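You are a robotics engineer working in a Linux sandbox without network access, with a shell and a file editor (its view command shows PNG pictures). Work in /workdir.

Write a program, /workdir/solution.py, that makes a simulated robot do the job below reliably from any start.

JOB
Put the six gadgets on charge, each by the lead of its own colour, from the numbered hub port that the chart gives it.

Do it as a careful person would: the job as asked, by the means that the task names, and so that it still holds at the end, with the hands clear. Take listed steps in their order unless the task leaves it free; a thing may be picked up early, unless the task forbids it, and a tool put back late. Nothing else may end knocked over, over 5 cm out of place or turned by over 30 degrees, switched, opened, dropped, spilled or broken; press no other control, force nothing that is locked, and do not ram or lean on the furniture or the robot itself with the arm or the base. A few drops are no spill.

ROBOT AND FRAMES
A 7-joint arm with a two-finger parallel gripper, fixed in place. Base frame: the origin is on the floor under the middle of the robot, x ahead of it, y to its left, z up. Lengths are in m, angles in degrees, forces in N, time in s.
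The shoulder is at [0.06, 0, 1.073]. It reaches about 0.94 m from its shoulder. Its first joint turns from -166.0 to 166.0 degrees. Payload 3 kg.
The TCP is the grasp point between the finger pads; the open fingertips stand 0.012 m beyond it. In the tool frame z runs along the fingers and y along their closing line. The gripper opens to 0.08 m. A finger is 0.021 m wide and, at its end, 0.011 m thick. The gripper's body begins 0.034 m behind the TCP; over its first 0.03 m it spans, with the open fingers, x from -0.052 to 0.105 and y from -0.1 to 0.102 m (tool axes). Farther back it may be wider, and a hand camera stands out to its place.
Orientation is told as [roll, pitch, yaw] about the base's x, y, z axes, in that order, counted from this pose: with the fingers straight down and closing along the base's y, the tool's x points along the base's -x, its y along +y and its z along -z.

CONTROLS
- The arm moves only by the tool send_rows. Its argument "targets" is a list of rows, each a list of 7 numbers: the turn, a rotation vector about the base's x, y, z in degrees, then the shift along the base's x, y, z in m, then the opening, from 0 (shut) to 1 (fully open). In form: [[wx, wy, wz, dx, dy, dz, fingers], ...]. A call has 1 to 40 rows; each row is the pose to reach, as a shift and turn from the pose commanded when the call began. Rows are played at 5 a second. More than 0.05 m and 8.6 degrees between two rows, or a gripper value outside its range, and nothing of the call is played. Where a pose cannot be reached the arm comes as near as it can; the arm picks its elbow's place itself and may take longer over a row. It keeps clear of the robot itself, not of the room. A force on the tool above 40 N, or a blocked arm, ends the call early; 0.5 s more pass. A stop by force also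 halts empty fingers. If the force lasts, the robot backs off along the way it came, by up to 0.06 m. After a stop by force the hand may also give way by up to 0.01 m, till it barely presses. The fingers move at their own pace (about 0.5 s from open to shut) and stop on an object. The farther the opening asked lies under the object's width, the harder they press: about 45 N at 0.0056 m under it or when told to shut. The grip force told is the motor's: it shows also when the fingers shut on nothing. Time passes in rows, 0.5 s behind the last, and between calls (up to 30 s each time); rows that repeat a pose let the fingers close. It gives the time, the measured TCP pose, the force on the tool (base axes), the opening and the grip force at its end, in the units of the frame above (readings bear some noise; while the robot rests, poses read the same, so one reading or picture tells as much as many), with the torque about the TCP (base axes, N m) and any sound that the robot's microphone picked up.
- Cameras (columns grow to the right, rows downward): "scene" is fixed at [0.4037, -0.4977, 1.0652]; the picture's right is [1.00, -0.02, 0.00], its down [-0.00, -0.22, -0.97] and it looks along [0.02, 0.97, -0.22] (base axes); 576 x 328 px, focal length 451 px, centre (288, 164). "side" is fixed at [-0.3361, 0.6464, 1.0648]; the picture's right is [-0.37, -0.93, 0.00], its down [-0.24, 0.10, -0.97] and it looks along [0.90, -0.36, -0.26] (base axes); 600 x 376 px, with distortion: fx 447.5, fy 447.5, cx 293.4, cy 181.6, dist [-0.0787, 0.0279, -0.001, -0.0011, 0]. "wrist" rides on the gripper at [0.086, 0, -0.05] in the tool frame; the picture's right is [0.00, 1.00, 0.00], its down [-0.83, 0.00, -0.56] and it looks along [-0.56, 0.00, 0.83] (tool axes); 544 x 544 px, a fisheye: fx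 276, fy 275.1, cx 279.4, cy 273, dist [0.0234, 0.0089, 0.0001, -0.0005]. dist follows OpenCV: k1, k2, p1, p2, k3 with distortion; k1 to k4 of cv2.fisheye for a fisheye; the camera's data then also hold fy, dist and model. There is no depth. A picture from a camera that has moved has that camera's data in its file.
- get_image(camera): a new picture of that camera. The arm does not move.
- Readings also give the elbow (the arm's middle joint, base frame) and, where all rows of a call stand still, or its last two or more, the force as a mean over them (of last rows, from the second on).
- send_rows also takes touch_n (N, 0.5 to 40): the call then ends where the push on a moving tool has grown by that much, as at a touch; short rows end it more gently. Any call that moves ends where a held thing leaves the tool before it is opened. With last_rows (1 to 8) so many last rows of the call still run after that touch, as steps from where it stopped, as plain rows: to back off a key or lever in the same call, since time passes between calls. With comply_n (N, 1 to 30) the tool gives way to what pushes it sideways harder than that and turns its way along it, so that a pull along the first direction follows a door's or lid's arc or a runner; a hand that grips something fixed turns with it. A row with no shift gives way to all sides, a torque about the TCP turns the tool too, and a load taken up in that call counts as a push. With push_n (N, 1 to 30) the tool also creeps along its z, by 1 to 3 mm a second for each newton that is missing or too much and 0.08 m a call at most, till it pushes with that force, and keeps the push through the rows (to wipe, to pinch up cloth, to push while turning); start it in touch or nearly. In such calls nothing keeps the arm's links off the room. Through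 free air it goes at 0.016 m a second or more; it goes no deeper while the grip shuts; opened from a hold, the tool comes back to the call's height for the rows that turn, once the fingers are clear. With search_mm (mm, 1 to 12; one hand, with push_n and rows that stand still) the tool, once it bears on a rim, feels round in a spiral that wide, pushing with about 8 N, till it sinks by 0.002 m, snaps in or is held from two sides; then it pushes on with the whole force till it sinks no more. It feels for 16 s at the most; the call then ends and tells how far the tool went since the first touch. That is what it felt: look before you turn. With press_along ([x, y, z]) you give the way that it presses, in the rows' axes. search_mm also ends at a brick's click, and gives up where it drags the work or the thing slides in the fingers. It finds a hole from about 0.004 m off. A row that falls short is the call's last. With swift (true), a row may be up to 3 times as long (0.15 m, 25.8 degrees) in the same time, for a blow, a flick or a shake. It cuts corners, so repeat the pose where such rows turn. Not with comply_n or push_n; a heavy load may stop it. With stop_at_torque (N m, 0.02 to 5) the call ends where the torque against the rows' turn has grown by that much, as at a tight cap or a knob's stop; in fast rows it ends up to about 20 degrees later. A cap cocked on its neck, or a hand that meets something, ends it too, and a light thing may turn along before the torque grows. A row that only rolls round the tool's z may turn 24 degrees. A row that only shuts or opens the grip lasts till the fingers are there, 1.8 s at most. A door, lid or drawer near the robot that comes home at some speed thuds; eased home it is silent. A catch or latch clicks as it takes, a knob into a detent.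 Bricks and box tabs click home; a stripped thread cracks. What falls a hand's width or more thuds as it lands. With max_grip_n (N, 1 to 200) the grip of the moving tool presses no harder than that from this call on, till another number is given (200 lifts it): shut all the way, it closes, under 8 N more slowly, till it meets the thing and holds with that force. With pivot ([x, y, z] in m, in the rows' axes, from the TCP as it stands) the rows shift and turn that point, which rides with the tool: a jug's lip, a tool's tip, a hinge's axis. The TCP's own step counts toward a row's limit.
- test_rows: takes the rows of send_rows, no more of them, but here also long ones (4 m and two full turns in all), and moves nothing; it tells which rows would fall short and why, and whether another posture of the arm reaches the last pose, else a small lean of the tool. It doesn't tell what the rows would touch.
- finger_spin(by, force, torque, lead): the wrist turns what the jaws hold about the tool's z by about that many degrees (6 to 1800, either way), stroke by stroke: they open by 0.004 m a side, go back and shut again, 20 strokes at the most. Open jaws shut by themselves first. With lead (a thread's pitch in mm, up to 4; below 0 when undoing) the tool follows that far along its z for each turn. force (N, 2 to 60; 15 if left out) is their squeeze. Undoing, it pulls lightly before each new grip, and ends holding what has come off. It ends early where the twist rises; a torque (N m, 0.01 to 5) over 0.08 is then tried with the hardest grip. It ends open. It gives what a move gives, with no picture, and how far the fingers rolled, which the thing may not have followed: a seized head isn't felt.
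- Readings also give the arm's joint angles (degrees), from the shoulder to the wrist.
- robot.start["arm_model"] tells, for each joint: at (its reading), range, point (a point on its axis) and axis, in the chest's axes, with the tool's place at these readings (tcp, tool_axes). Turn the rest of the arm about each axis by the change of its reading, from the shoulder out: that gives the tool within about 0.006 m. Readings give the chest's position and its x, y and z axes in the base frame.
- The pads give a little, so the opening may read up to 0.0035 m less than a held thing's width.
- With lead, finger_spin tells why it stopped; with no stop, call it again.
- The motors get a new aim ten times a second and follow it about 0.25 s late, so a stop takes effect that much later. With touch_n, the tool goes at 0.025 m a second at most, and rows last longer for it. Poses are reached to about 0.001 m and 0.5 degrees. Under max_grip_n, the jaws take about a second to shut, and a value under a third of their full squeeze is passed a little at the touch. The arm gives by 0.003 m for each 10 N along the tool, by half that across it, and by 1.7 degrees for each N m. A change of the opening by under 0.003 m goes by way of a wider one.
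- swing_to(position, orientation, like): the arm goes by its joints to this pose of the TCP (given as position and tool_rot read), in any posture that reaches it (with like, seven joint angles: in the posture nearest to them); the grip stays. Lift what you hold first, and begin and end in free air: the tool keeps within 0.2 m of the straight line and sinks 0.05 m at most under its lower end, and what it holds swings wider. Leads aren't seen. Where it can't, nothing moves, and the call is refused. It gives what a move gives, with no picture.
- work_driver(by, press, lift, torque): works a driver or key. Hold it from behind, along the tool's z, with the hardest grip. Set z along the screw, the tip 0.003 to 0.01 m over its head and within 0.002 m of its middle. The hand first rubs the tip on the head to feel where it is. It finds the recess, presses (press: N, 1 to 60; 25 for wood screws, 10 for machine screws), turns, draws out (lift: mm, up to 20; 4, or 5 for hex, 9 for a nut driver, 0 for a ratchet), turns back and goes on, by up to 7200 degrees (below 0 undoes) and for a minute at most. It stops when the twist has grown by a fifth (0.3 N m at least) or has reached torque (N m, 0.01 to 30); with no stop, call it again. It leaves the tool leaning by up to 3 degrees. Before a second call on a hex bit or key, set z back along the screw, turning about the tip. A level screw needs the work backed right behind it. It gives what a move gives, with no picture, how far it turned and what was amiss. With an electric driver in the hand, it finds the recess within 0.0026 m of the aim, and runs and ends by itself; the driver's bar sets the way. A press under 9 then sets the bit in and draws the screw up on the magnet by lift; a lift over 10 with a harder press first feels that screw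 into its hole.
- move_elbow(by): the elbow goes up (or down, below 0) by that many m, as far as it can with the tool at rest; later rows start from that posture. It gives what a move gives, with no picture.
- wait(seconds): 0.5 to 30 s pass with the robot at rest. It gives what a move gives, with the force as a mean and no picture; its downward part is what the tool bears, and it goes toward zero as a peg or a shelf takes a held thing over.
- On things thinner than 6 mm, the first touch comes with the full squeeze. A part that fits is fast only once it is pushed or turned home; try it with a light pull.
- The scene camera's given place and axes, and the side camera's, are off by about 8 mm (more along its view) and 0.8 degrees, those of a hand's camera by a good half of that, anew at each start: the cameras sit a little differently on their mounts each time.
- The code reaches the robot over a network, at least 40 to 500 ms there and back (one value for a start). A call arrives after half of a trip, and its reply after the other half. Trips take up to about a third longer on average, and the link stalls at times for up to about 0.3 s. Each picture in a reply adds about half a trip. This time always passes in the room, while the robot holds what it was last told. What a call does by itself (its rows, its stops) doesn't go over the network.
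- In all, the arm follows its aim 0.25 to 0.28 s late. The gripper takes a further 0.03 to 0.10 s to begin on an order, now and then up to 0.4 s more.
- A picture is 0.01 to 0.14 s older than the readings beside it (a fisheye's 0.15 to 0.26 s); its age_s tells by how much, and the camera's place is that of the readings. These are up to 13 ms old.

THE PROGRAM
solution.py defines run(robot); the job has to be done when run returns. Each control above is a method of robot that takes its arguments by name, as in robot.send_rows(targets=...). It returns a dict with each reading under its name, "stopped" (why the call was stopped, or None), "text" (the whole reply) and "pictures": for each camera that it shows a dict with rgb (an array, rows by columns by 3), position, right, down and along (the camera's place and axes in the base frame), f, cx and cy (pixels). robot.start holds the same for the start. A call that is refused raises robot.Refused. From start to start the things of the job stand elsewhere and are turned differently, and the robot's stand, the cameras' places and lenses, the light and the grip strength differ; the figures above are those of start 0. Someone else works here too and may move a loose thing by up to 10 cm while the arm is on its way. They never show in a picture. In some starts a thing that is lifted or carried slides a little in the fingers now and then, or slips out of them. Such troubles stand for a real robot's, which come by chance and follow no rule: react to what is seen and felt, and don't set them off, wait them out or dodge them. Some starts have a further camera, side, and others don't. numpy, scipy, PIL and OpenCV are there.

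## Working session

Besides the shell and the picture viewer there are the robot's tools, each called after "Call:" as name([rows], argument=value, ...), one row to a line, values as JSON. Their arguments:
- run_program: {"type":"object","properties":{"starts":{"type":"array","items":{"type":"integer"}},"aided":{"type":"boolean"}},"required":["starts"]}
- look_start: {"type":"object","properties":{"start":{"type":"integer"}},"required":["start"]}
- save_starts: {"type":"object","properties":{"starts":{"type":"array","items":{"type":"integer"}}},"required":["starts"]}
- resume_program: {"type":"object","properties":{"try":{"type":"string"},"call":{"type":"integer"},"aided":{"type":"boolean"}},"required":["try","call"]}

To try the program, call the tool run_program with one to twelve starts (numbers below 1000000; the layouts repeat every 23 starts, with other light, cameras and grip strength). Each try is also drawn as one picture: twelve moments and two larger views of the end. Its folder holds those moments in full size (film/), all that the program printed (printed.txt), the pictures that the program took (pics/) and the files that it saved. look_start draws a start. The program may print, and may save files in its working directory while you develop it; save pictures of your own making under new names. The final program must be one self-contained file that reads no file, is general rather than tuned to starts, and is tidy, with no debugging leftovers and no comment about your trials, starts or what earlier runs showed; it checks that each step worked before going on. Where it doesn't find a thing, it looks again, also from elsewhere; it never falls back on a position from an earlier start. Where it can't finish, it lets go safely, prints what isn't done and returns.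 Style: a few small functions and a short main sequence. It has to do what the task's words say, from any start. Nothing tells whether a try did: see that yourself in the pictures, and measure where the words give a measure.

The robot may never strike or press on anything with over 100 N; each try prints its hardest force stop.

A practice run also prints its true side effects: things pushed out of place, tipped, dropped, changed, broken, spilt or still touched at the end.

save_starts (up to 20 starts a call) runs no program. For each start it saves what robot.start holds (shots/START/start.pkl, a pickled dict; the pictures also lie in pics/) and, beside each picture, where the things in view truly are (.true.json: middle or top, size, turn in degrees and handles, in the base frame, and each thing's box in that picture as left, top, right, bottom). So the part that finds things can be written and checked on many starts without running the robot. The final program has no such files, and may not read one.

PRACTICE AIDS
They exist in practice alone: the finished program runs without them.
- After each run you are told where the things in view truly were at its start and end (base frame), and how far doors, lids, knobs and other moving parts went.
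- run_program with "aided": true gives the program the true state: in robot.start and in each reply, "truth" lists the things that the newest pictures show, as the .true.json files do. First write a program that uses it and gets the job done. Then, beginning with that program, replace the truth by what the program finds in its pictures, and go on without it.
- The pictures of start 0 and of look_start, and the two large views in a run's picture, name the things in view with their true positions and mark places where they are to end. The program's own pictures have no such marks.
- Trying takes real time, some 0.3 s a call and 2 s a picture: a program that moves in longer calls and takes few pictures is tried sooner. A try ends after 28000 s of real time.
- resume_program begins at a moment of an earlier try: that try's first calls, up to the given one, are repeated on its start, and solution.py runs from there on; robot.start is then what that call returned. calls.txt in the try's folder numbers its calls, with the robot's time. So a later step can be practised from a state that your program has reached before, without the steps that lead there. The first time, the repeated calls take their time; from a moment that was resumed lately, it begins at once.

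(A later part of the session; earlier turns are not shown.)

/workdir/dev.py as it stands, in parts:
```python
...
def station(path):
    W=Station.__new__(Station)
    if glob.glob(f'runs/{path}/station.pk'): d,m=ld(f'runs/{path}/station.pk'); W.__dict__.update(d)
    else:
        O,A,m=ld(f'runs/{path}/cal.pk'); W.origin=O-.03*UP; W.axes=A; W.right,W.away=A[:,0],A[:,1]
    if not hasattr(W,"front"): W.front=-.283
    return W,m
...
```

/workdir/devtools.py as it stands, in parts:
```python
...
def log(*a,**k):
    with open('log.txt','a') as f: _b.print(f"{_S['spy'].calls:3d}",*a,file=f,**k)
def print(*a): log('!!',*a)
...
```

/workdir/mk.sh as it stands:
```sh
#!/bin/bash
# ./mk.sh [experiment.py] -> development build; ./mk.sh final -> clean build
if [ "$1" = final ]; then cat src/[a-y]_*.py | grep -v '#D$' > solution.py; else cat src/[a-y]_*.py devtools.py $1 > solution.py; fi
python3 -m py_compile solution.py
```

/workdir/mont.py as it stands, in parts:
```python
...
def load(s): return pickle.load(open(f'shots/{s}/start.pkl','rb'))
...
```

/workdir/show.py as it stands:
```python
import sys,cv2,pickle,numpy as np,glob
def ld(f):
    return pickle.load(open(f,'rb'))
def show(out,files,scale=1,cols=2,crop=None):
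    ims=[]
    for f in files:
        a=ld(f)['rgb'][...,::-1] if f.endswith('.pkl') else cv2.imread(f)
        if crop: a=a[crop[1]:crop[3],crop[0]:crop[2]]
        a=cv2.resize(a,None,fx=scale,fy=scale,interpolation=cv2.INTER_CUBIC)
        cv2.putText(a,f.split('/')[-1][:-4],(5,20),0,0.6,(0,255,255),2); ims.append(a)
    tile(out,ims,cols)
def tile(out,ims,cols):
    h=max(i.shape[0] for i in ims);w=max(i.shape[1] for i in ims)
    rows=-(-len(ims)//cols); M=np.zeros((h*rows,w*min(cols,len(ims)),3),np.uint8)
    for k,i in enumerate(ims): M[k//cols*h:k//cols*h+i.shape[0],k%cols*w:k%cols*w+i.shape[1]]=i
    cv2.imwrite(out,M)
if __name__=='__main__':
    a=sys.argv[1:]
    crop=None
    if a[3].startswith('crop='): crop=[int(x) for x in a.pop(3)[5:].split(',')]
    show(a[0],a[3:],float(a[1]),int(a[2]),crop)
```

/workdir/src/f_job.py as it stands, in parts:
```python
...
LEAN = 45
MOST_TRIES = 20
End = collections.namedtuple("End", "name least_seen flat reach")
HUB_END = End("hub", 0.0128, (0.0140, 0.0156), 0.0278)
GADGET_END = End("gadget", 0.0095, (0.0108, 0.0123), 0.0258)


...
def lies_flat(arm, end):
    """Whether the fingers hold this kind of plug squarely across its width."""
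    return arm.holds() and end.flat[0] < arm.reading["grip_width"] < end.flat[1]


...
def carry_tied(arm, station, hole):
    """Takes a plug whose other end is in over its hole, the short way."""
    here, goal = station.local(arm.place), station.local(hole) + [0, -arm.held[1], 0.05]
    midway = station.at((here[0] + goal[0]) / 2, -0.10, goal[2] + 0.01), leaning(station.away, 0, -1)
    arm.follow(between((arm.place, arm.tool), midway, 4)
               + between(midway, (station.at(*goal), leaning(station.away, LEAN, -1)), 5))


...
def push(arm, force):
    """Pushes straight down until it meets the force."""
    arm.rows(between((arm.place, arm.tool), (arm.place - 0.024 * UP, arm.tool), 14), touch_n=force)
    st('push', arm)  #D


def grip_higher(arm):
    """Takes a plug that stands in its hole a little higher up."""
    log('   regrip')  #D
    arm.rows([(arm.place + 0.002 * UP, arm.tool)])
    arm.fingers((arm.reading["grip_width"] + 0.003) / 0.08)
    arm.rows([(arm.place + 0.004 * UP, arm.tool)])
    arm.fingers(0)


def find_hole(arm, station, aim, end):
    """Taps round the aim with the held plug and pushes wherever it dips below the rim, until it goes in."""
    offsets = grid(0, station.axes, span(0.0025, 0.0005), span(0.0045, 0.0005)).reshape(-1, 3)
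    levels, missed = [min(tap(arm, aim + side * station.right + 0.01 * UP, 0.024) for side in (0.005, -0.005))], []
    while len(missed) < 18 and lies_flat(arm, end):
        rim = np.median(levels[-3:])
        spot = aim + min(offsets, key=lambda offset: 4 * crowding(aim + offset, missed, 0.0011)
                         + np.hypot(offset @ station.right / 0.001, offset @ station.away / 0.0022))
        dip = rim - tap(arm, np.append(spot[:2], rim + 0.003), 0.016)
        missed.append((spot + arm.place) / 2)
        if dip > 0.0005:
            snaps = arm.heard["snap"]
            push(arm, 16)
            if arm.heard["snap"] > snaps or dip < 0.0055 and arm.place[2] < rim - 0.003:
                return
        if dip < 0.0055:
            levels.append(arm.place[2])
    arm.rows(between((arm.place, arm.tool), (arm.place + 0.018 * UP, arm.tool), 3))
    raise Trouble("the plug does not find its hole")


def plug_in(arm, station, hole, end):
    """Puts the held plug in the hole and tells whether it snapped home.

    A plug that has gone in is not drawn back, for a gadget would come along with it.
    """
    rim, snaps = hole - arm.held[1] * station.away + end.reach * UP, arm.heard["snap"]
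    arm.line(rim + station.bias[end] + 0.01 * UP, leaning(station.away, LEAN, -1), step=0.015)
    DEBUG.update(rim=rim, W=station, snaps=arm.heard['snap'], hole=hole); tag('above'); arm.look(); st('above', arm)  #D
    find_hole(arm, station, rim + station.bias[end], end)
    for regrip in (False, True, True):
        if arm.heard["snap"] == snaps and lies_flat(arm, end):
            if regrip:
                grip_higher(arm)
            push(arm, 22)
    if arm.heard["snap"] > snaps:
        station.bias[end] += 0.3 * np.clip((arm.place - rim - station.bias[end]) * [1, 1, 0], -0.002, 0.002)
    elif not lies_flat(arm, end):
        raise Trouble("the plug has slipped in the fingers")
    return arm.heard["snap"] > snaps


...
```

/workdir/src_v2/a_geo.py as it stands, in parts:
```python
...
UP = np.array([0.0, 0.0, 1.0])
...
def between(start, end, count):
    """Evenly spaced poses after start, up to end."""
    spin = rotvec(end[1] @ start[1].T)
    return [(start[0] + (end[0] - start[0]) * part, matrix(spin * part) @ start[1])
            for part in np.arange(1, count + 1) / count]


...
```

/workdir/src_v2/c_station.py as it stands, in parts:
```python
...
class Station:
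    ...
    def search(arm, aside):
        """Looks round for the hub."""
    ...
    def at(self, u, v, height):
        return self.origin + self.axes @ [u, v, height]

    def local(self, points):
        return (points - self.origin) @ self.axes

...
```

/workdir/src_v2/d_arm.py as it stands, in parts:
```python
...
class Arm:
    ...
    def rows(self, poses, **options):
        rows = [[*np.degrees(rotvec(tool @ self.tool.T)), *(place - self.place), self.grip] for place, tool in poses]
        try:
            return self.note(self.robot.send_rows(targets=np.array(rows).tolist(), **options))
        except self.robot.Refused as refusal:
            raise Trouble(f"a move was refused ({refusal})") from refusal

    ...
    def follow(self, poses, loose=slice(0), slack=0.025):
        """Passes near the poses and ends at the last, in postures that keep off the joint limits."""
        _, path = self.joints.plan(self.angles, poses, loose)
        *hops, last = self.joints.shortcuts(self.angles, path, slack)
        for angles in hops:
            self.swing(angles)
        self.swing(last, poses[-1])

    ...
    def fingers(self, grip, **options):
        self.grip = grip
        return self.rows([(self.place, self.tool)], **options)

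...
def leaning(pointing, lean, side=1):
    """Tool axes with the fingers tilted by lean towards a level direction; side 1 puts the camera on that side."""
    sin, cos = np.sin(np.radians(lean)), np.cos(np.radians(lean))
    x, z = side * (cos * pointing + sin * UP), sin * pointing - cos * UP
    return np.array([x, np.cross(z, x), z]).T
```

View /workdir/v/s104.png

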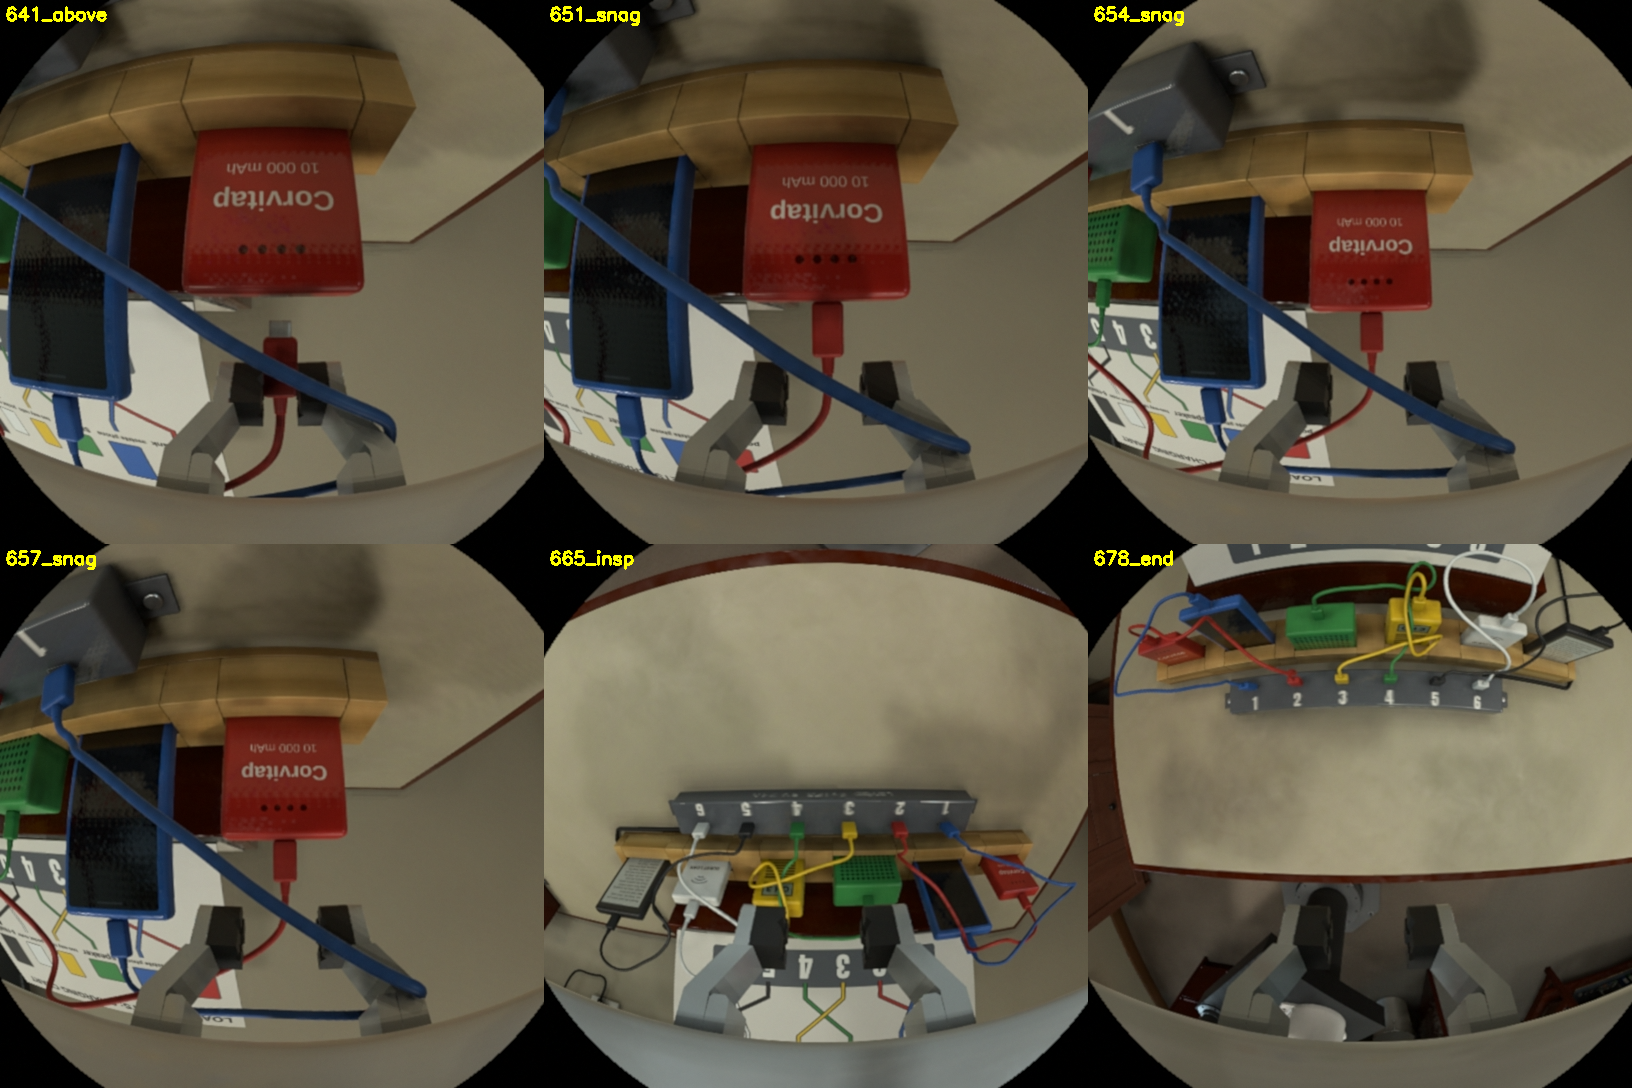

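```bash
cd /workdir; cat > t14.py <<'E'
import pickle,glob,numpy as np,sys
for d in sorted(sum((glob.glob(p) for p in sys.argv[1:]),[])):
    fs=sorted(glob.glob(d+'/*_end.pkl'))
    if not fs: continue
    c=pickle.load(open(fs[-1],'rb')); T=[t for t in c['read'].get('truth') or [] if 'plug' in t['name']]
    if not T: continue
    nom=[.778,.856,.778,.901,.778,.836,.778,.856,.778,.851]
    if len(T)!=10: print(d,'n',len(T)); continue
    print(d[5:].ljust(14),' '.join(f"{(t['centre'][2]-n)*1000:2.0f}/{t['tilt']:<2d}" for t,n in zip(T,nom)))
E
python3 t14.py 'runs/02[2-9]_*' 'runs/03*'
```

```text
022_start27     0/3   0/1   0/3   0/2   0/2   1/3   0/0   0/2   0/1   0/0 
022_start30     0/1   0/2   0/2   0/2   0/1   0/0   0/1   0/2   0/1   0/0 
022_start32    -1/0   0/1  -1/0   0/2   0/1   0/0  -1/0   0/1   0/1   0/0 
022_start34     0/1   0/0   0/0   0/0   0/1   0/0   0/0   0/1   0/1   0/0 
022_start35     0/2   0/1   1/7   0/2   0/3   0/1   0/0   0/1   0/1   0/1 
022_start37     0/0   0/1   0/1   0/1   0/2   0/1   0/1   0/1   0/1   0/0 
022_start38     0/2   0/0   0/3   0/1   0/1   2/1   0/2   0/0  -770/90 -847/90
022_start40     0/2   0/0   0/1   0/2   0/2   0/1   0/1   0/0   0/1   0/0 
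022_start41     0/2   0/0  -1/0   0/1   0/1   0/2   0/1   0/1   0/0   0/0 
023_start47     0/3   0/0   0/0   0/1   0/2   0/2  -31/74  2/6  -30/90 -107/87
023_start51     0/1   0/1   0/1   0/0   0/2   0/2   0/1   0/0   0/2   0/1 
023_start55     0/2   0/0   0/1   0/0   0/2   1/1  -1/0   2/3   0/2   0/3 
023_start63     0/1   0/0   0/1   0/1   0/2   0/0   0/1   0/0   0/2   0/0 
025_start11011  0/1   0/0  -1/0   0/0   0/1   0/0   0/2   0/0   0/2   0/0 
025_start8008   0/2   0/0   0/1   0/0   0/1   0/0   0/1   0/0   0/1   0/0 
025_start9009   0/1   2/4  -1/0   0/1   0/2   0/2   0/2   0/2   0/2   0/0 
026_start101    0/2   1/2   0/2   0/1   0/1   0/3   0/0   0/2   0/1   0/2 
026_start102    0/1   0/0   0/2   0/0  -1/0   0/0   0/0   0/0   0/2   0/0 
026_start103    0/1   0/0   0/2   0/0   0/1   0/1   0/1   2/4   0/0   0/1 
026_start104    0/3   0/0  -30/90  0/2   0/0   0/0   0/2   0/1   0/1   0/0 
026_start105   -1/0   0/0   0/2   0/0   0/1   1/4   0/0   0/2   0/2   0/0 
026_start106    0/2   0/0   0/2   0/1   0/3   0/0   0/2   0/0   0/1   0/0 
026_start107    0/2   1/3   0/0   0/1   0/1   0/0   0/1   0/3   0/4   0/0 
026_start108   -1/0   0/1   0/0   0/0   0/1   0/1   0/1   1/2   0/4   0/0 
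026_start109    0/1   0/1  -1/0   0/0   0/2   0/0   0/2   0/0   0/1   0/1 
026_start110    0/0   0/0   0/1   0/0   0/2   0/0   0/1   0/0   0/1   0/0 
026_start111    0/3   0/0  -29/90 -153/82  0/5   0/0   0/1   0/0   0/1   0/0 
026_start112    0/1   0/0   0/0   0/0   0/0   0/0   0/3   0/0   0/2   0/1 
030_start104    0/1   0/0   1/7   0/2   0/4   0/0   0/2   0/1   0/1   0/0 
030_start107    0/2  -108/81 -30/90 -154/90  0/1   0/1   0/1   1/1  -27/104 -85/84
030_start108    0/0   0/2   0/1   0/0   0/2   0/1   0/3   1/0  -29/90 -75/82
030_start111    0/4  -109/87 -34/90 -151/101  3/10 -72/41  0/1  -110/90  0/0  -93/26
030_start27     0/3   0/1   0/5  -154/90  0/1   0/2  -1/0   1/2   0/2   0/0 
030_start34     0/4   0/0   0/0   0/3   0/1   0/0   0/1   0/0   0/2   0/1 
031_start104    0/1   0/1   3/13  1/5   0/1   0/0   0/1   2/3   0/1   0/0 
031_start106    0/1   0/0   0/2   0/0   0/1   0/0   0/1   0/1   0/1   0/0 
031_start107    0/1   0/0   0/0   0/0   0/0   0/0   0/1   0/0   0/2   0/2 
031_start108    0/1   0/0   0/1   0/0   0/2   0/2   0/2   0/1   0/1   0/0 
031_start111    0/3   0/0   0/1   0/0   0/3   0/0   0/1   0/0   0/2   0/1 
031_start34     0/1   0/0   0/0   0/1   0/3   0/0   0/1   0/0   0/3   0/0 
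```

```bash
cd /workdir; python3 - <<'E'
import pickle,glob,numpy as np
c=pickle.load(open('/workdir/runs/031_start104/678_end.pkl','rb'))
for t in c['read']['truth']: print({k:(np.round(v,3).tolist() if isinstance(v,(list,tuple)) and k!='handles' else v) for k,v in t.items() if k not in ('boxes','box')})
E
grep -c snag runs/02[6-9]*/log.txt runs/03*/log.txt | grep -v ":0"
```

```text
{'name': 'charging lead', 'centre': [0.537, 0.524, 0.891], 'corners': [[0.569, 0.448, 0.84], [0.573, 0.45, 0.828], [0.489, 0.628, 0.876], [0.489, 0.628, 0.876]], 'top_z': 0.934}
{'name': 'hub plug', 'centre': [0.566, 0.459, 0.778], 'size': [0.016, 0.008, 0.033], 'yaw': 134.0, 'tilt': 1, 'foot_top_z': [0.761, 0.794]}
{'name': 'gadget plug', 'centre': [0.489, 0.628, 0.856], 'size': [0.013, 0.008, 0.03], 'yaw': -45.0, 'tilt': 1, 'foot_top_z': [0.841, 0.871]}
{'name': 'charging lead', 'centre': [0.487, 0.559, 0.89], 'corners': [[0.429, 0.584, 0.899], [0.517, 0.506, 0.802], [0.562, 0.554, 0.921], [0.445, 0.604, 0.894]], 'top_z': 0.94}
{'name': 'hub plug', 'centre': [0.521, 0.503, 0.781], 'size': [0.016, 0.008, 0.033], 'yaw': 134.0, 'tilt': 13, 'foot_top_z': [0.763, 0.799]}
{'name': 'gadget plug', 'centre': [0.564, 0.553, 0.902], 'size': [0.013, 0.008, 0.03], 'yaw': -46.0, 'tilt': 5, 'foot_top_z': [0.886, 0.917]}
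{'name': 'charging lead', 'centre': [0.695, 0.424, 0.858], 'corners': [[0.65, 0.375, 0.799], [0.754, 0.419, 0.859], [0.757, 0.434, 0.866], [0.638, 0.479, 0.856]], 'top_z': 0.884}
{'name': 'hub plug', 'centre': [0.65, 0.375, 0.778], 'size': [0.016, 0.008, 0.033], 'yaw': 135.0, 'tilt': 1, 'foot_top_z': [0.761, 0.794]}
{'name': 'gadget plug', 'centre': [0.638, 0.479, 0.836], 'size': [0.013, 0.008, 0.03], 'yaw': -45.0, 'tilt': 0, 'foot_top_z': [0.821, 0.851]}
{'name': 'charging lead', 'centre': [0.684, 0.395, 0.84], 'corners': [[0.608, 0.417, 0.799], [0.722, 0.368, 0.823], [0.718, 0.423, 0.887], [0.608, 0.418, 0.813]], 'top_z': 0.899}
{'name': 'hub plug', 'centre': [0.608, 0.417, 0.778], 'size': [0.016, 0.008, 0.033], 'yaw': 134.0, 'tilt': 1, 'foot_top_z': [0.761, 0.794]}
{'name': 'gadget plug', 'centre': [0.712, 0.405, 0.858], 'size': [0.013, 0.008, 0.03], 'yaw': 135.0, 'tilt': 3, 'foot_top_z': [0.843, 0.873]}
{'name': 'charging lead', 'centre': [0.756, 0.345, 0.881], 'corners': [[0.735, 0.29, 0.799], [0.755, 0.289, 0.831], [0.758, 0.404, 0.912], [0.735, 0.397, 0.891]], 'top_z': 0.932}
{'name': 'hub plug', 'centre': [0.735, 0.29, 0.778], 'size': [0.016, 0.008, 0.033], 'yaw': 135.0, 'tilt': 1, 'foot_top_z': [0.761, 0.794]}
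{'name': 'gadget plug', 'centre': [0.786, 0.33, 0.851], 'size': [0.013, 0.008, 0.03], 'yaw': -44.0, 'tilt': 0, 'foot_top_z': [0.836, 0.866]}
{'name': 'charging lead', 'centre': [0.783, 0.296, 0.88], 'corners': [[0.692, 0.332, 0.799], [0.861, 0.256, 0.906], [0.848, 0.279, 0.946], [0.692, 0.332, 0.808]], 'top_z': 0.946}
runs/030_start104/log.txt:2
runs/030_start107/log.txt:5
runs/031_start104/log.txt:3
runs/031_start34/log.txt:3
```

```bash
cd /workdir; cat > t15.py <<'E'
import pickle,glob,numpy as np,sys
d=sys.argv[1]; k=int(sys.argv[2]); last=None
for f in sorted(glob.glob(d+'/*.pkl')):
    c=pickle.load(open(f,'rb')); T=[t for t in c['read'].get('truth') or [] if 'plug' in t['name']]
    if len(T)!=10: continue
    s=(tuple(np.round(T[k]['centre'],3)),T[k]['tilt'])
    if s!=last and T[k]['centre'][2]>0.82: print(f.split('/')[-1],np.round(T[k]['centre'],4),T[k]['tilt'])
    last=s
E
for r in 031_start104 026_start103 023_start55; do echo $r; python3 t15.py runs/$r 7; grep -A200 "yellow gadget" runs/$r/log.txt | grep -m1 -A7 " above \["; done; echo; python3 t15.py runs/025_start9009 1;  grep -A200 "red gadget" runs/025_start9009/log.txt | grep -m1 -A7 " above \["
```

```text
031_start104
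423_above.pkl [0.709 0.403 0.874] 4
439_ov.pkl [0.712 0.405 0.858] 3
423     above [-0.4  0.6 10.9]  0.0116 0.9 | [-1. -3. 26.] yaw 0 tilt 4
425     tap [ 4.7  0.1 -0.8]  0.0116 0.2
427     tap [-5.1  0.9 -0.8]  0.0116 0.9
429     tap [ 0.1  1.5 -2. ]  0.0116 0.5
430     push [ 0.3  1.5 -5.4] snap 0.0116 0.1
439 == black hub 1 t 778.6
439   see ['(166,-76) d-3 w13 s0.81', '(217,-77) d-5 w10 s0.80']
443     pair [['(166,-75) d-3 w14 s0.87'], ['(166,-75) d-1 w15 s0.85']]
026_start103
511_above.pkl [0.75  0.442 0.871] 1
519_insp.pkl [0.747 0.441 0.858] 4
511     above [0.  2.4 6. ]  0.0118 | [-0.  3. 23.] yaw 0 tilt 1
512     push [ 0.5  2.1 -1.8]  0.0118
513     search [-0.8  0.1 -6.3] snap 0.0118
534 !! All six gadgets are plugged in.
534 END t 917.7
023_start55
355_ov.pkl [0.677 0.44  0.858] 1
489_ov.pkl [0.677 0.44  0.858] 3
347     above [-0.4  0.   7.1]  0.0118 | [-1. -0. 20.] yaw -0 tilt 0
348     push [ 0.1  1.4 -0.4]  0.0118
349     search [-0.6  1.9 -2.6] snap 0.0118
355 == black hub 1 t 634.9
355   see ['(185,-149) d17 w11 s0.78', '(136,-165) d23 w15 s0.56']
359     pair [['(186,-148) d17 w12 s0.85'], ['(185,-148) d17 w11 s0.88']]
363     pair [['(136,-164) d21 w15 s0.86'], ['(136,-164) d21 w15 s0.82']]
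363   plug (136,-164) d21 w15 s0.84 lift 0.0 clutter 1.0 | [-14. -20.   3.] yaw 1 tilt 75

427_above.pkl [0.457 0.664 0.869] 0
437_ov.pkl [0.454 0.662 0.858] 4
427     above [-0.5  0.4  5.9]  0.0118 | [ 0.  2. 19.] yaw 0 tilt 0
428     push [-0.2  0.6 -1.2]  0.0118
429     search [-0.7 -6.3 -9.5] snap 0.0118
437 == black hub 1 t 943.1
437   see ['(164,-73) d1 w14 s0.84', '(215,-70) d-3 w10 s0.83']
441     pair [['(164,-74) d1 w14 s0.86'], ['(165,-74) d3 w15 s0.85']]
441   plug (165,-74) d2 w14 s0.86 lift 0.0 clutter 0.2 
450     press (0.0158, 1.9) 0.2 [0.6, -0.8, 1.0] 
```

```bash
cd /workdir; cat > t16.py <<'E'
import re,glob,sys,numpy as np
for d in sorted(sum((glob.glob(p) for p in sys.argv[1:]),[])):
    out=[];cur=None;taps=[];pushes=[]
    def flush():
        if taps and pushes:
            rim=min(taps[:2]); out.append(f"{cur}:{len(taps)-2}t "+'/'.join(f"{rim-z:.1f}{'s' if s else ''}" for z,s in pushes))
    for l in open(d+'/log.txt'):
        m=re.search(r'== (\w+) (\w+)',l)
        if m: flush(); cur=m[1][:3]+m[2][0].upper(); taps=[];pushes=[]
        m=re.search(r'(tap|push) \[\s*(\S+)\s+(\S+)\s+(\S+?)\s*\] (snap)?',l)
        if m:
            if m[1]=='tap': taps.append(float(m[4]))
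            else: pushes.append((float(m[4]),bool(m[5])))
    flush(); print(d[5:]); print('  ',' | '.join(o for o in out if o[3]=='H')); print('  ',' | '.join(o for o in out if o[3]=='G'))
E
python3 t16.py 'runs/031*'
```

```text
031_start104
   bluH:1t 9.2s | whiH:1t 9.0s | greH:1t 9.3s | yelH:2t 9.0s | blaH:1t 9.3s | redH:1t 9.0s
   bluG:1t 6.6s | whiG:1t 6.3s | greG:1t 6.7s | yelG:1t 4.6s | blaG:1t 6.6s | redG:1t 6.6s
031_start106
   bluH:1t 9.0s | whiH:1t 9.0s | greH:1t 8.6s | yelH:1t 9.2s | blaH:1t 8.9s | redH:1t 8.9s
   bluG:1t 6.6s | whiG:1t 6.5s | greG:5t 6.9s | yelG:1t 6.4s | blaG:1t 6.6s | redG:2t 6.4s
031_start107
   bluH:1t 9.1s | greH:1t 9.2s | yelH:1t 9.4s | whiH:3t 8.9s | blaH:1t 9.2s | redH:1t 9.2s
   bluG:1t 6.5s | greG:1t 6.5s | yelG:1t 6.4s | whiG:2t 2.3/6.7s | blaG:1t 6.6s | redG:1t 6.5s
031_start108
   bluH:1t 8.9s | whiH:3t 9.0s | greH:1t 9.0s | yelH:2t 8.8s | redH:1t 8.8s | blaH:1t 8.9s
   bluG:1t 6.5s | whiG:2t 9.3s | greG:1t 6.6s | yelG:1t 6.8s | redG:1t 6.7s | blaG:1t 6.7s
031_start111
   whiH:1t 9.0s | bluH:2t 8.9s | greH:5t 9.2s | yelH:1t 9.0s | blaH:1t 8.8s | redH:1t 8.9s
   whiG:7t 7.3s | bluG:1t 6.2s | greG:2t 8.7s | yelG:1t 6.9s | blaG:1t 6.3s | redG:2t 6.5s
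031_start34
   whiH:1t 8.9s | greH:1t 8.5s | redH:1t 9.0s | blaH:1t 8.0s | bluH:1t 9.0s | yelH:1t 8.9s
   whiG:2t 6.5s | greG:1t 6.6s | redG:2t 6.7s | blaG:4t 7.0s | bluG:1t 6.4s | yelG:1t 6.5s
```

```bash
cd /workdir; cat > t17.py <<'E'
import pickle,glob,numpy as np
seen={}
for f in sorted(glob.glob('runs/0[23]*/station.pk')):
    s=int(f.split('start')[1].split('/')[0])%23
    try: d,m=pickle.load(open(f,'rb'))
    except Exception as e: continue
    seen[s]=d
for s,d in sorted(seen.items()):
    L=lambda p:(p-d['origin'])@d['axes']
    row=sorted(d['sockets'],key=lambda c:L(d['sockets'][c])[0])
    print(s,' '.join(f"{c[:3]}{d['chart'][c]+1}:{L(d['sockets'][c])[0]*1000:.0f}({(L(d['sockets'][c])[0]-L(d['ports'][d['chart'][c]])[0])*1000:.0f})" for c in row))
print({c:np.round(L(p),3).tolist() for c,p in d['sockets'].items()})
E
python3 t17.py
```

```text
0 red2:-262(-172) blu1:-157(-7) gre4:-52(-82) yel3:53(83) whi6:158(8) bla5:263(173)
1 red2:-262(-172) blu1:-157(-7) gre4:-52(-82) yel3:53(83) whi6:158(8) bla5:262(172)
2 red2:-263(-173) blu1:-157(-7) gre4:-52(-82) yel3:53(83) whi6:158(8) bla5:263(173)
3 red2:-262(-172) blu1:-157(-7) gre4:-52(-82) yel3:53(83) whi6:158(8) bla5:262(172)
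4 red2:-262(-172) blu1:-157(-7) gre4:-52(-82) yel3:53(83) whi6:158(8) bla5:262(172)
5 red2:-262(-172) blu1:-157(-7) gre4:-52(-82) yel3:53(83) whi6:157(7) bla5:263(173)
6 red2:-262(-172) blu1:-157(-7) gre4:-52(-82) yel3:53(83) whi6:158(8) bla5:263(173)
7 red2:-263(-173) blu1:-158(-8) gre4:-52(-82) yel3:53(83) whi6:158(8) bla5:262(172)
8 red2:-261(-171) blu1:-157(-7) gre4:-52(-82) yel3:53(83) whi6:158(8) bla5:263(173)
9 red2:-262(-172) blu1:-157(-7) gre4:-52(-82) yel3:53(83) whi6:158(8) bla5:263(173)
10 red2:-262(-172) blu1:-157(-7) gre4:-52(-82) yel3:53(83) whi6:158(8) bla5:263(173)
11 red2:-262(-172) blu1:-157(-7) gre4:-52(-82) yel3:53(83) whi6:158(8) bla5:263(173)
12 red2:-263(-173) blu1:-157(-7) gre4:-52(-82) yel3:53(83) whi6:158(8) bla5:262(172)
13 red2:-262(-172) blu1:-157(-7) gre4:-52(-82) yel3:53(83) whi6:158(8) bla5:263(173)
14 red2:-262(-172) blu1:-157(-7) gre4:-52(-82) yel3:53(83) whi6:157(7) bla5:263(173)
15 red2:-263(-173) blu1:-157(-7) gre4:-52(-82) yel3:53(83) whi6:158(8) bla5:262(172)
16 red2:-262(-172) blu1:-157(-7) gre4:-52(-82) yel3:53(83) whi6:158(8) bla5:263(173)
17 red2:-263(-173) blu1:-157(-7) gre4:-52(-82) yel3:53(83) whi6:158(8) bla5:263(173)
18 red2:-262(-172) blu1:-157(-7) gre4:-52(-82) yel3:53(83) whi6:158(8) bla5:263(173)
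19 red2:-262(-172) blu1:-157(-7) gre4:-52(-82) yel3:53(83) whi6:158(8) bla5:262(172)
20 red2:-262(-172) blu1:-157(-7) gre4:-52(-82) yel3:53(83) whi6:158(8) bla5:263(173)
21 red2:-261(-171) blu1:-157(-7) gre4:-52(-82) yel3:53(83) whi6:158(8) bla5:262(172)
22 red2:-263(-173) blu1:-157(-7) gre4:-52(-82) yel3:53(83) whi6:157(7) bla5:262(172)
{'yellow': [0.053, 0.065, 0.108], 'white': [0.157, 0.065, 0.103], 'red': [-0.263, 0.065, 0.108], 'green': [-0.052, 0.065, 0.088], 'blue': [-0.157, 0.065, 0.153], 'black': [0.262, 0.065, 0.138]}
```

```bash
cd /workdir; python3 show.py v/s104b.png 1 3 runs/031_start104/624_ov.pkl runs/031_start{106,107,108,111,34}/*_end.pkl; sed -n '636,643p' runs/031_start104/calls.txt | cut -c1-220
```

```text
636 1131.9 s send_rows
637 1133.1 s send_rows
638 1135.0 s swing_to
639 1137.0 s swing_to
640 1137.8 s send_rows
641 1138.2 s get_image
642 1140.2 s send_rows
643 1143.2 s send_rows
```

View /workdir/v/s104b.png

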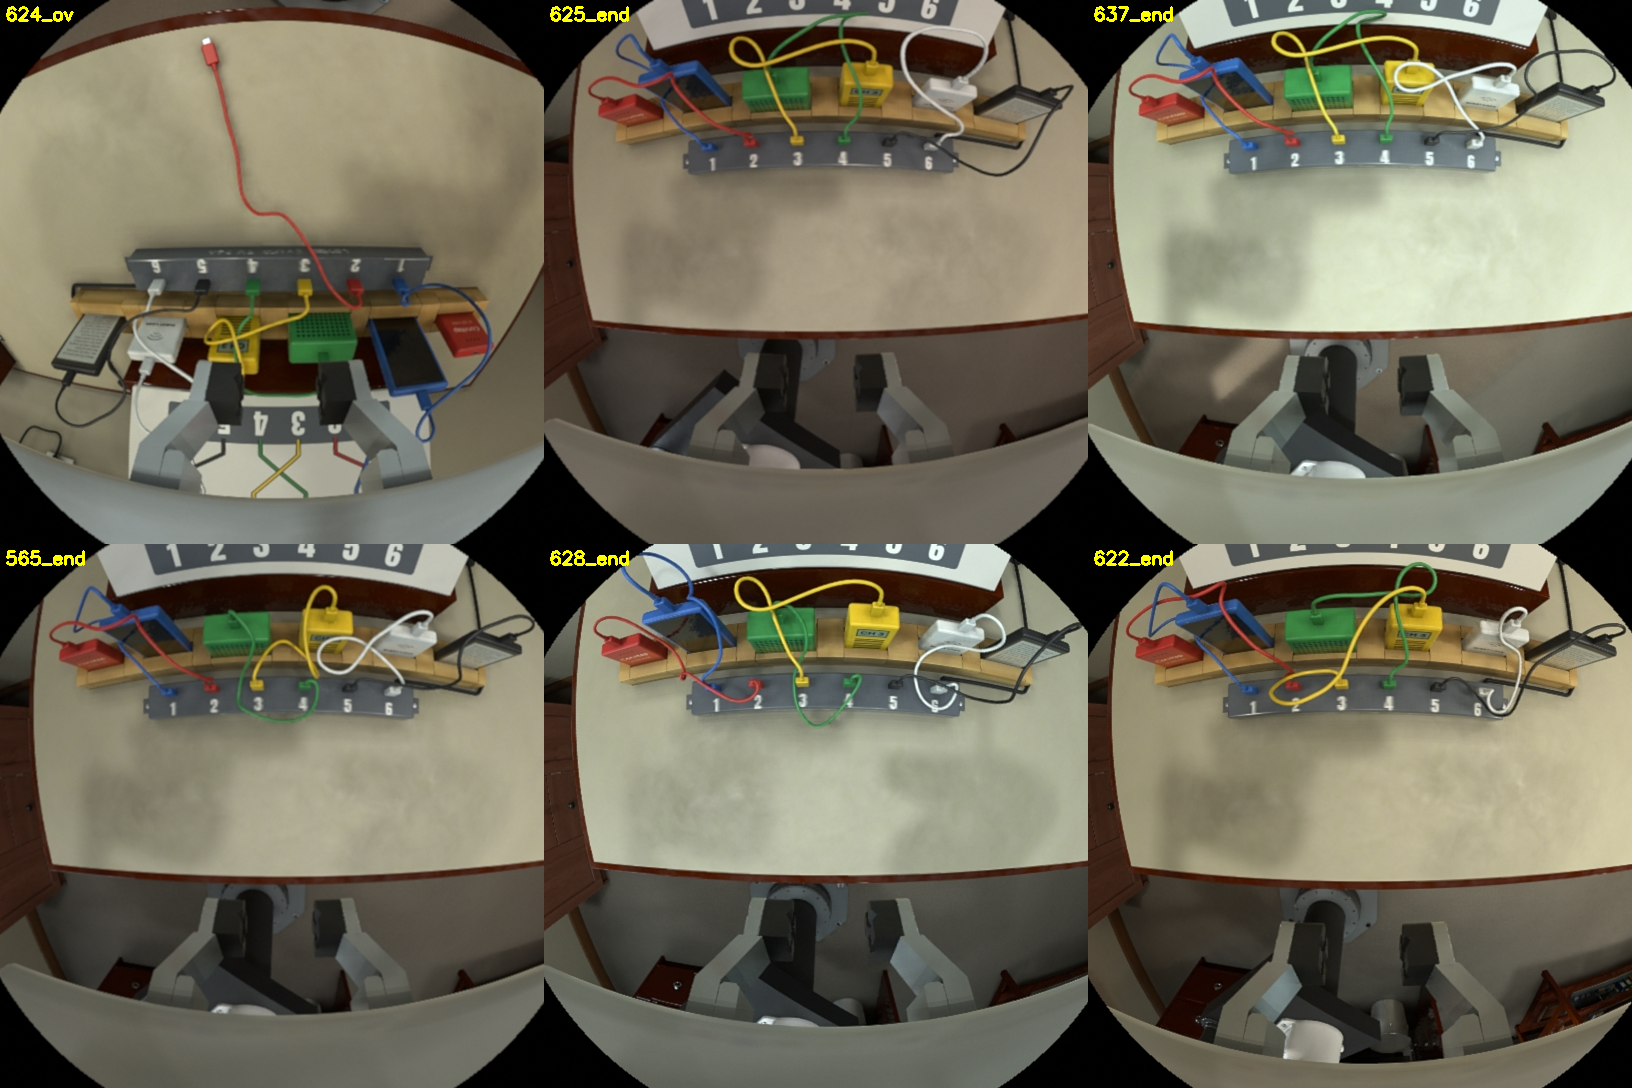

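```bash
cd /workdir; cp -r src src_v3; python3 - <<'E'
import re
p='/workdir/src/f_job.py'; s=open(p).read()
def rep(a,b):
    global s
    assert s.count(a)==1,(s.count(a),a); s=s.replace(a,b)
rep('''End = collections.namedtuple("End", "name least_seen flat reach")
HUB_END = End("hub", 0.0128, (0.0140, 0.0156), 0.0278)
GADGET_END = End("gadget", 0.0095, (0.0108, 0.0123), 0.0258)
''','''# For a plug that lies flat: its least width in a picture, its width in the fingers, how far its nose
# stands out from the TCP and how deep it goes in.
End = collections.namedtuple("End", "name least_seen flat reach depth")
HUB_END = End("hub", 0.0128, (0.0140, 0.0156), 0.0278, 0.009)
GADGET_END = End("gadget", 0.0095, (0.0108, 0.0123), 0.0258, 0.0065)
''')
rep('''    """Takes a plug whose other end is in over its hole, the short way."""
    here, goal = station.local(arm.place), station.local(hole) + [0, -arm.held[1], 0.05]
    midway = station.at((here[0] + goal[0]) / 2, -0.10, goal[2] + 0.01), leaning(station.away, 0, -1)
    arm.follow(between((arm.place, arm.tool), midway, 4)
               + between(midway, (station.at(*goal), leaning(station.away, LEAN, -1)), 5))
''','''    """Takes a plug whose other end is in over its hole, coming from straight in front so as to drag no lead along."""
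    (u, v, height), tool = station.local(hole) + [0, -arm.held[1], 0.05], leaning(station.away, LEAN, -1)
    midway = station.at((station.local(arm.place)[0] + u) / 2, -0.11, height), leaning(station.away, 0, -1)
    ahead = station.at(u, -0.07, height + 0.02), tool
    arm.follow(between((arm.place, arm.tool), midway, 4) + between(midway, ahead, 4)
               + between(ahead, (station.at(u, v, height), tool), 3))
''')
rep('''def grip_higher(arm):
    """Takes a plug that stands in its hole a little higher up."""
    log('   regrip')  #D
    arm.rows([(arm.place + 0.002 * UP, arm.tool)])
    arm.fingers((arm.reading["grip_width"] + 0.003) / 0.08)
    arm.rows([(arm.place + 0.004 * UP, arm.tool)])
    arm.fingers(0)
''','''def grip_higher(arm, by):
    """Takes a plug that stands in its hole higher up."""
    log('   regrip')  #D
    arm.fingers((arm.reading["grip_width"] + 0.003) / 0.08)
    arm.rows([(arm.place + by * UP, arm.tool)])
    arm.fingers(0)
''')
rep('''    """Taps round the aim with the held plug and pushes wherever it dips below the rim, until it goes in."""
''','''    """Taps round the aim and pushes wherever the held plug dips, until it goes in; returns the level of the rim."""
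''')
rep('''            if arm.heard["snap"] > snaps or dip < 0.0055 and arm.place[2] < rim - 0.003:
                return
''','''            if arm.heard["snap"] > snaps or dip < 0.0055 and arm.place[2] < rim - 0.003:
                return rim
''')
rep('''    """Puts the held plug in the hole and tells whether it snapped home.
''','''    """Puts the held plug in the hole, to its full depth, and tells whether it snapped home.
''')
rep('''    find_hole(arm, station, rim + station.bias[end], end)
    for regrip in (False, True, True):
        if arm.heard["snap"] == snaps and lies_flat(arm, end):
            if regrip:
                grip_higher(arm)
            push(arm, 22)
''','''    home = find_hole(arm, station, rim + station.bias[end], end) - end.depth
    for higher in (0, 0.004, 0.003):
        if (arm.heard["snap"] == snaps or arm.place[2] > home + 0.0007) and lies_flat(arm, end):
            if higher:
                grip_higher(arm, higher)
            home += higher
            push(arm, 22)
''')
open(p,'w').write(s)
E
cat > t18.py <<'E'
import pickle,glob,numpy as np,sys
order=['red','blue','green','yellow','white']; R=[]
for d in sorted(glob.glob('runs/026_*')+glob.glob('runs/031_*')):
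    fs=sorted(glob.glob(d+'/*_end.pkl'))
    if not fs: continue
    W,m=pickle.load(open(d+'/station.pk','rb'))
    T=[t for t in pickle.load(open(fs[-1],'rb'))['read']['truth'] if t['name']=='gadget plug']
    print(d[5:].ljust(14),' '.join(str((((np.array(t['centre'])-W['sockets'][c])@W['axes'])[:2]*1000).round().astype(int)).ljust(9) for t,c in zip(T,order)))
E
python3 t18.py; cat drop.py exp.py
```

```text
026_start101   [ 1 -2]   [-1 -1]   [0 0]     [ 0 -1]   [ 0 -1]  
026_start102   [0 1]     [0 1]     [0 1]     [0 1]     [1 1]    
026_start103   [0 0]     [-1  1]   [0 0]     [-2  1]   [-1  1]  
026_start104   [0 1]     [0 1]     [0 1]     [0 0]     [1 1]    
026_start105   [-2  0]   [0 0]     [-3  0]   [-1 -1]   [0 0]    
026_start106   [0 0]     [0 1]     [0 1]     [0 1]     [0 1]    
026_start107   [0 1]     [0 1]     [0 1]     [0 1]     [0 1]    
026_start108   [0 2]     [0 3]     [0 1]     [1 1]     [2 0]    
026_start109   [1 0]     [1 1]     [ 0 -1]   [0 0]     [0 0]    
026_start110   [ 0 -1]   [1 0]     [-1 -1]   [ 0 -2]   [ 1 -2]  
026_start111   [-1  0]   [ 313 -181] [-1 -1]   [-1  1]   [-1  0]  
026_start112   [-1 -1]   [0 0]     [ 0 -1]   [0 0]     [-1 -1]  
031_start104   [0 1]     [0 1]     [0 1]     [0 1]     [0 0]    
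031_start106   [-1  0]   [-1  1]   [-1  1]   [1 1]     [0 1]    
031_start107   [0 1]     [0 1]     [0 1]     [0 1]     [0 0]    
031_start108   [0 0]     [0 1]     [1 0]     [1 0]     [0 0]    
031_start111   [-1  0]   [-1  0]   [-2  0]   [-1  1]   [-1  0]  
031_start34    [-1 -1]   [-1 -1]   [-1 -2]   [ 0 -1]   [0 0]    
def experiment(robot):
    import random; rnd=random.Random(START); swing=robot.swing_to
    def swing_to(**kw):
        r=swing(**kw)
        if .006<r['grip_width']<.02 and r['finger_force']>10 and rnd.random()<.06:
            log('    DROP at',(DEBUG['Wk'].local(np.array(r['position']))*1000).round())
            robot.send_rows(targets=[[0,0,0,0,0,0,.3]]); robot.wait(seconds=.5)
            r=dict(robot.send_rows(targets=[[0,0,0,0,0,0,0]])); r['stopped']='the held thing left the tool'
        return r
    robot.swing_to=swing_to
    _run(robot)
_init=Lead.__init__
def _li(self,colour,station):
    _init(self,colour,station)
    if START%2: self.expect(self.loose[::-1])
Lead.__init__=_li
```

```bash
cd /workdir; python3 - <<'E'
import glob
for f in sorted(glob.glob('src/*.py')):
    s=open(f).read().strip('\n')+'\n'
    if not f.endswith('f_job.py'): s+='\n\n'
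    open(f,'w').write(s)
E
./mk.sh final; python3 -m pyflakes solution.py 2>&1 | head; python3 -m pycodestyle --max-line-length=130 solution.py 2>&1 | head; awk 'length>125{print FILENAME":"FNR": "length}' solution.py; wc -l solution.py; grep -n "DEBUG\|log(\|tag(\|truth" solution.py
python3 - <<'E'
import ast,re
s=open('/workdir/solution.py').read(); t=ast.parse(s)
names=set()
for n in ast.walk(t):
    if isinstance(n,(ast.FunctionDef,ast.ClassDef)): names.add(n.name)
    if isinstance(n,ast.Assign):
        for x in n.targets:
            for y in ast.walk(x):
                if isinstance(y,ast.Name): names.add(y.id)
                if isinstance(y,ast.Attribute): names.add(y.attr)
    if isinstance(n,(ast.Import,ast.ImportFrom)):
        for a in n.names: names.add(a.asname or a.name)
    if isinstance(n,ast.arg): names.add(n.arg)
print([n for n in names if len(re.findall(r'\b'+n+r'\b',s))<2])
E
grep -n -B3 "^# -----" solution.py | head -60
```

```text
python3.13: No module named pyflakes
python3.13: No module named pycodestyle
solution.py:736: 126
1188 solution.py
141:    log = np.log(rgb + 6.0)
['run']
33-    """A step did not work."""
34-
35-
36:# ---------------------------------------------------------------- geometry
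--
89-    return np.array(reading["position"], float), rotation @ DOWN_TOOL
90-
91-
92:# ---------------------------------------------------------------- pictures
--
153-    return at, score[tuple(top)]
154-
155-
156:# ---------------------------------------------------------------- hub, gadgets and chart
--
418-        return np.max([np.abs(u - middle) - half, front - v, v - back, height - top], 0).min()
419-
420-
421:# ---------------------------------------------------------------- the arm
--
619-    return np.array([x, np.cross(z, x), z]).T
620-
621-
622:# ---------------------------------------------------------------- leads and plugs
--
737-        return dict(zip(self.like, np.clip(crossing - crossing.T - 1, 0, 3).sum(1)))
738-
739-
740:# ---------------------------------------------------------------- finding a plug
--
823-    return max(found, key=promise, default=None), table
824-
825-
826:# ---------------------------------------------------------------- taking and laying a plug
--
966-    arm.line(arm.place + 0.1 * UP)
967-
968-
969:# ---------------------------------------------------------------- plugging in
--
1077-    arm.follow(between((arm.place, arm.tool), (station.at(u, min(v, -0.12), max(0.2, height)), arm.tool), 3))
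1078-
1079-
1080:# ---------------------------------------------------------------- the job
```

```bash
cd /workdir; ./mk.sh
```

```text
(no output)
```

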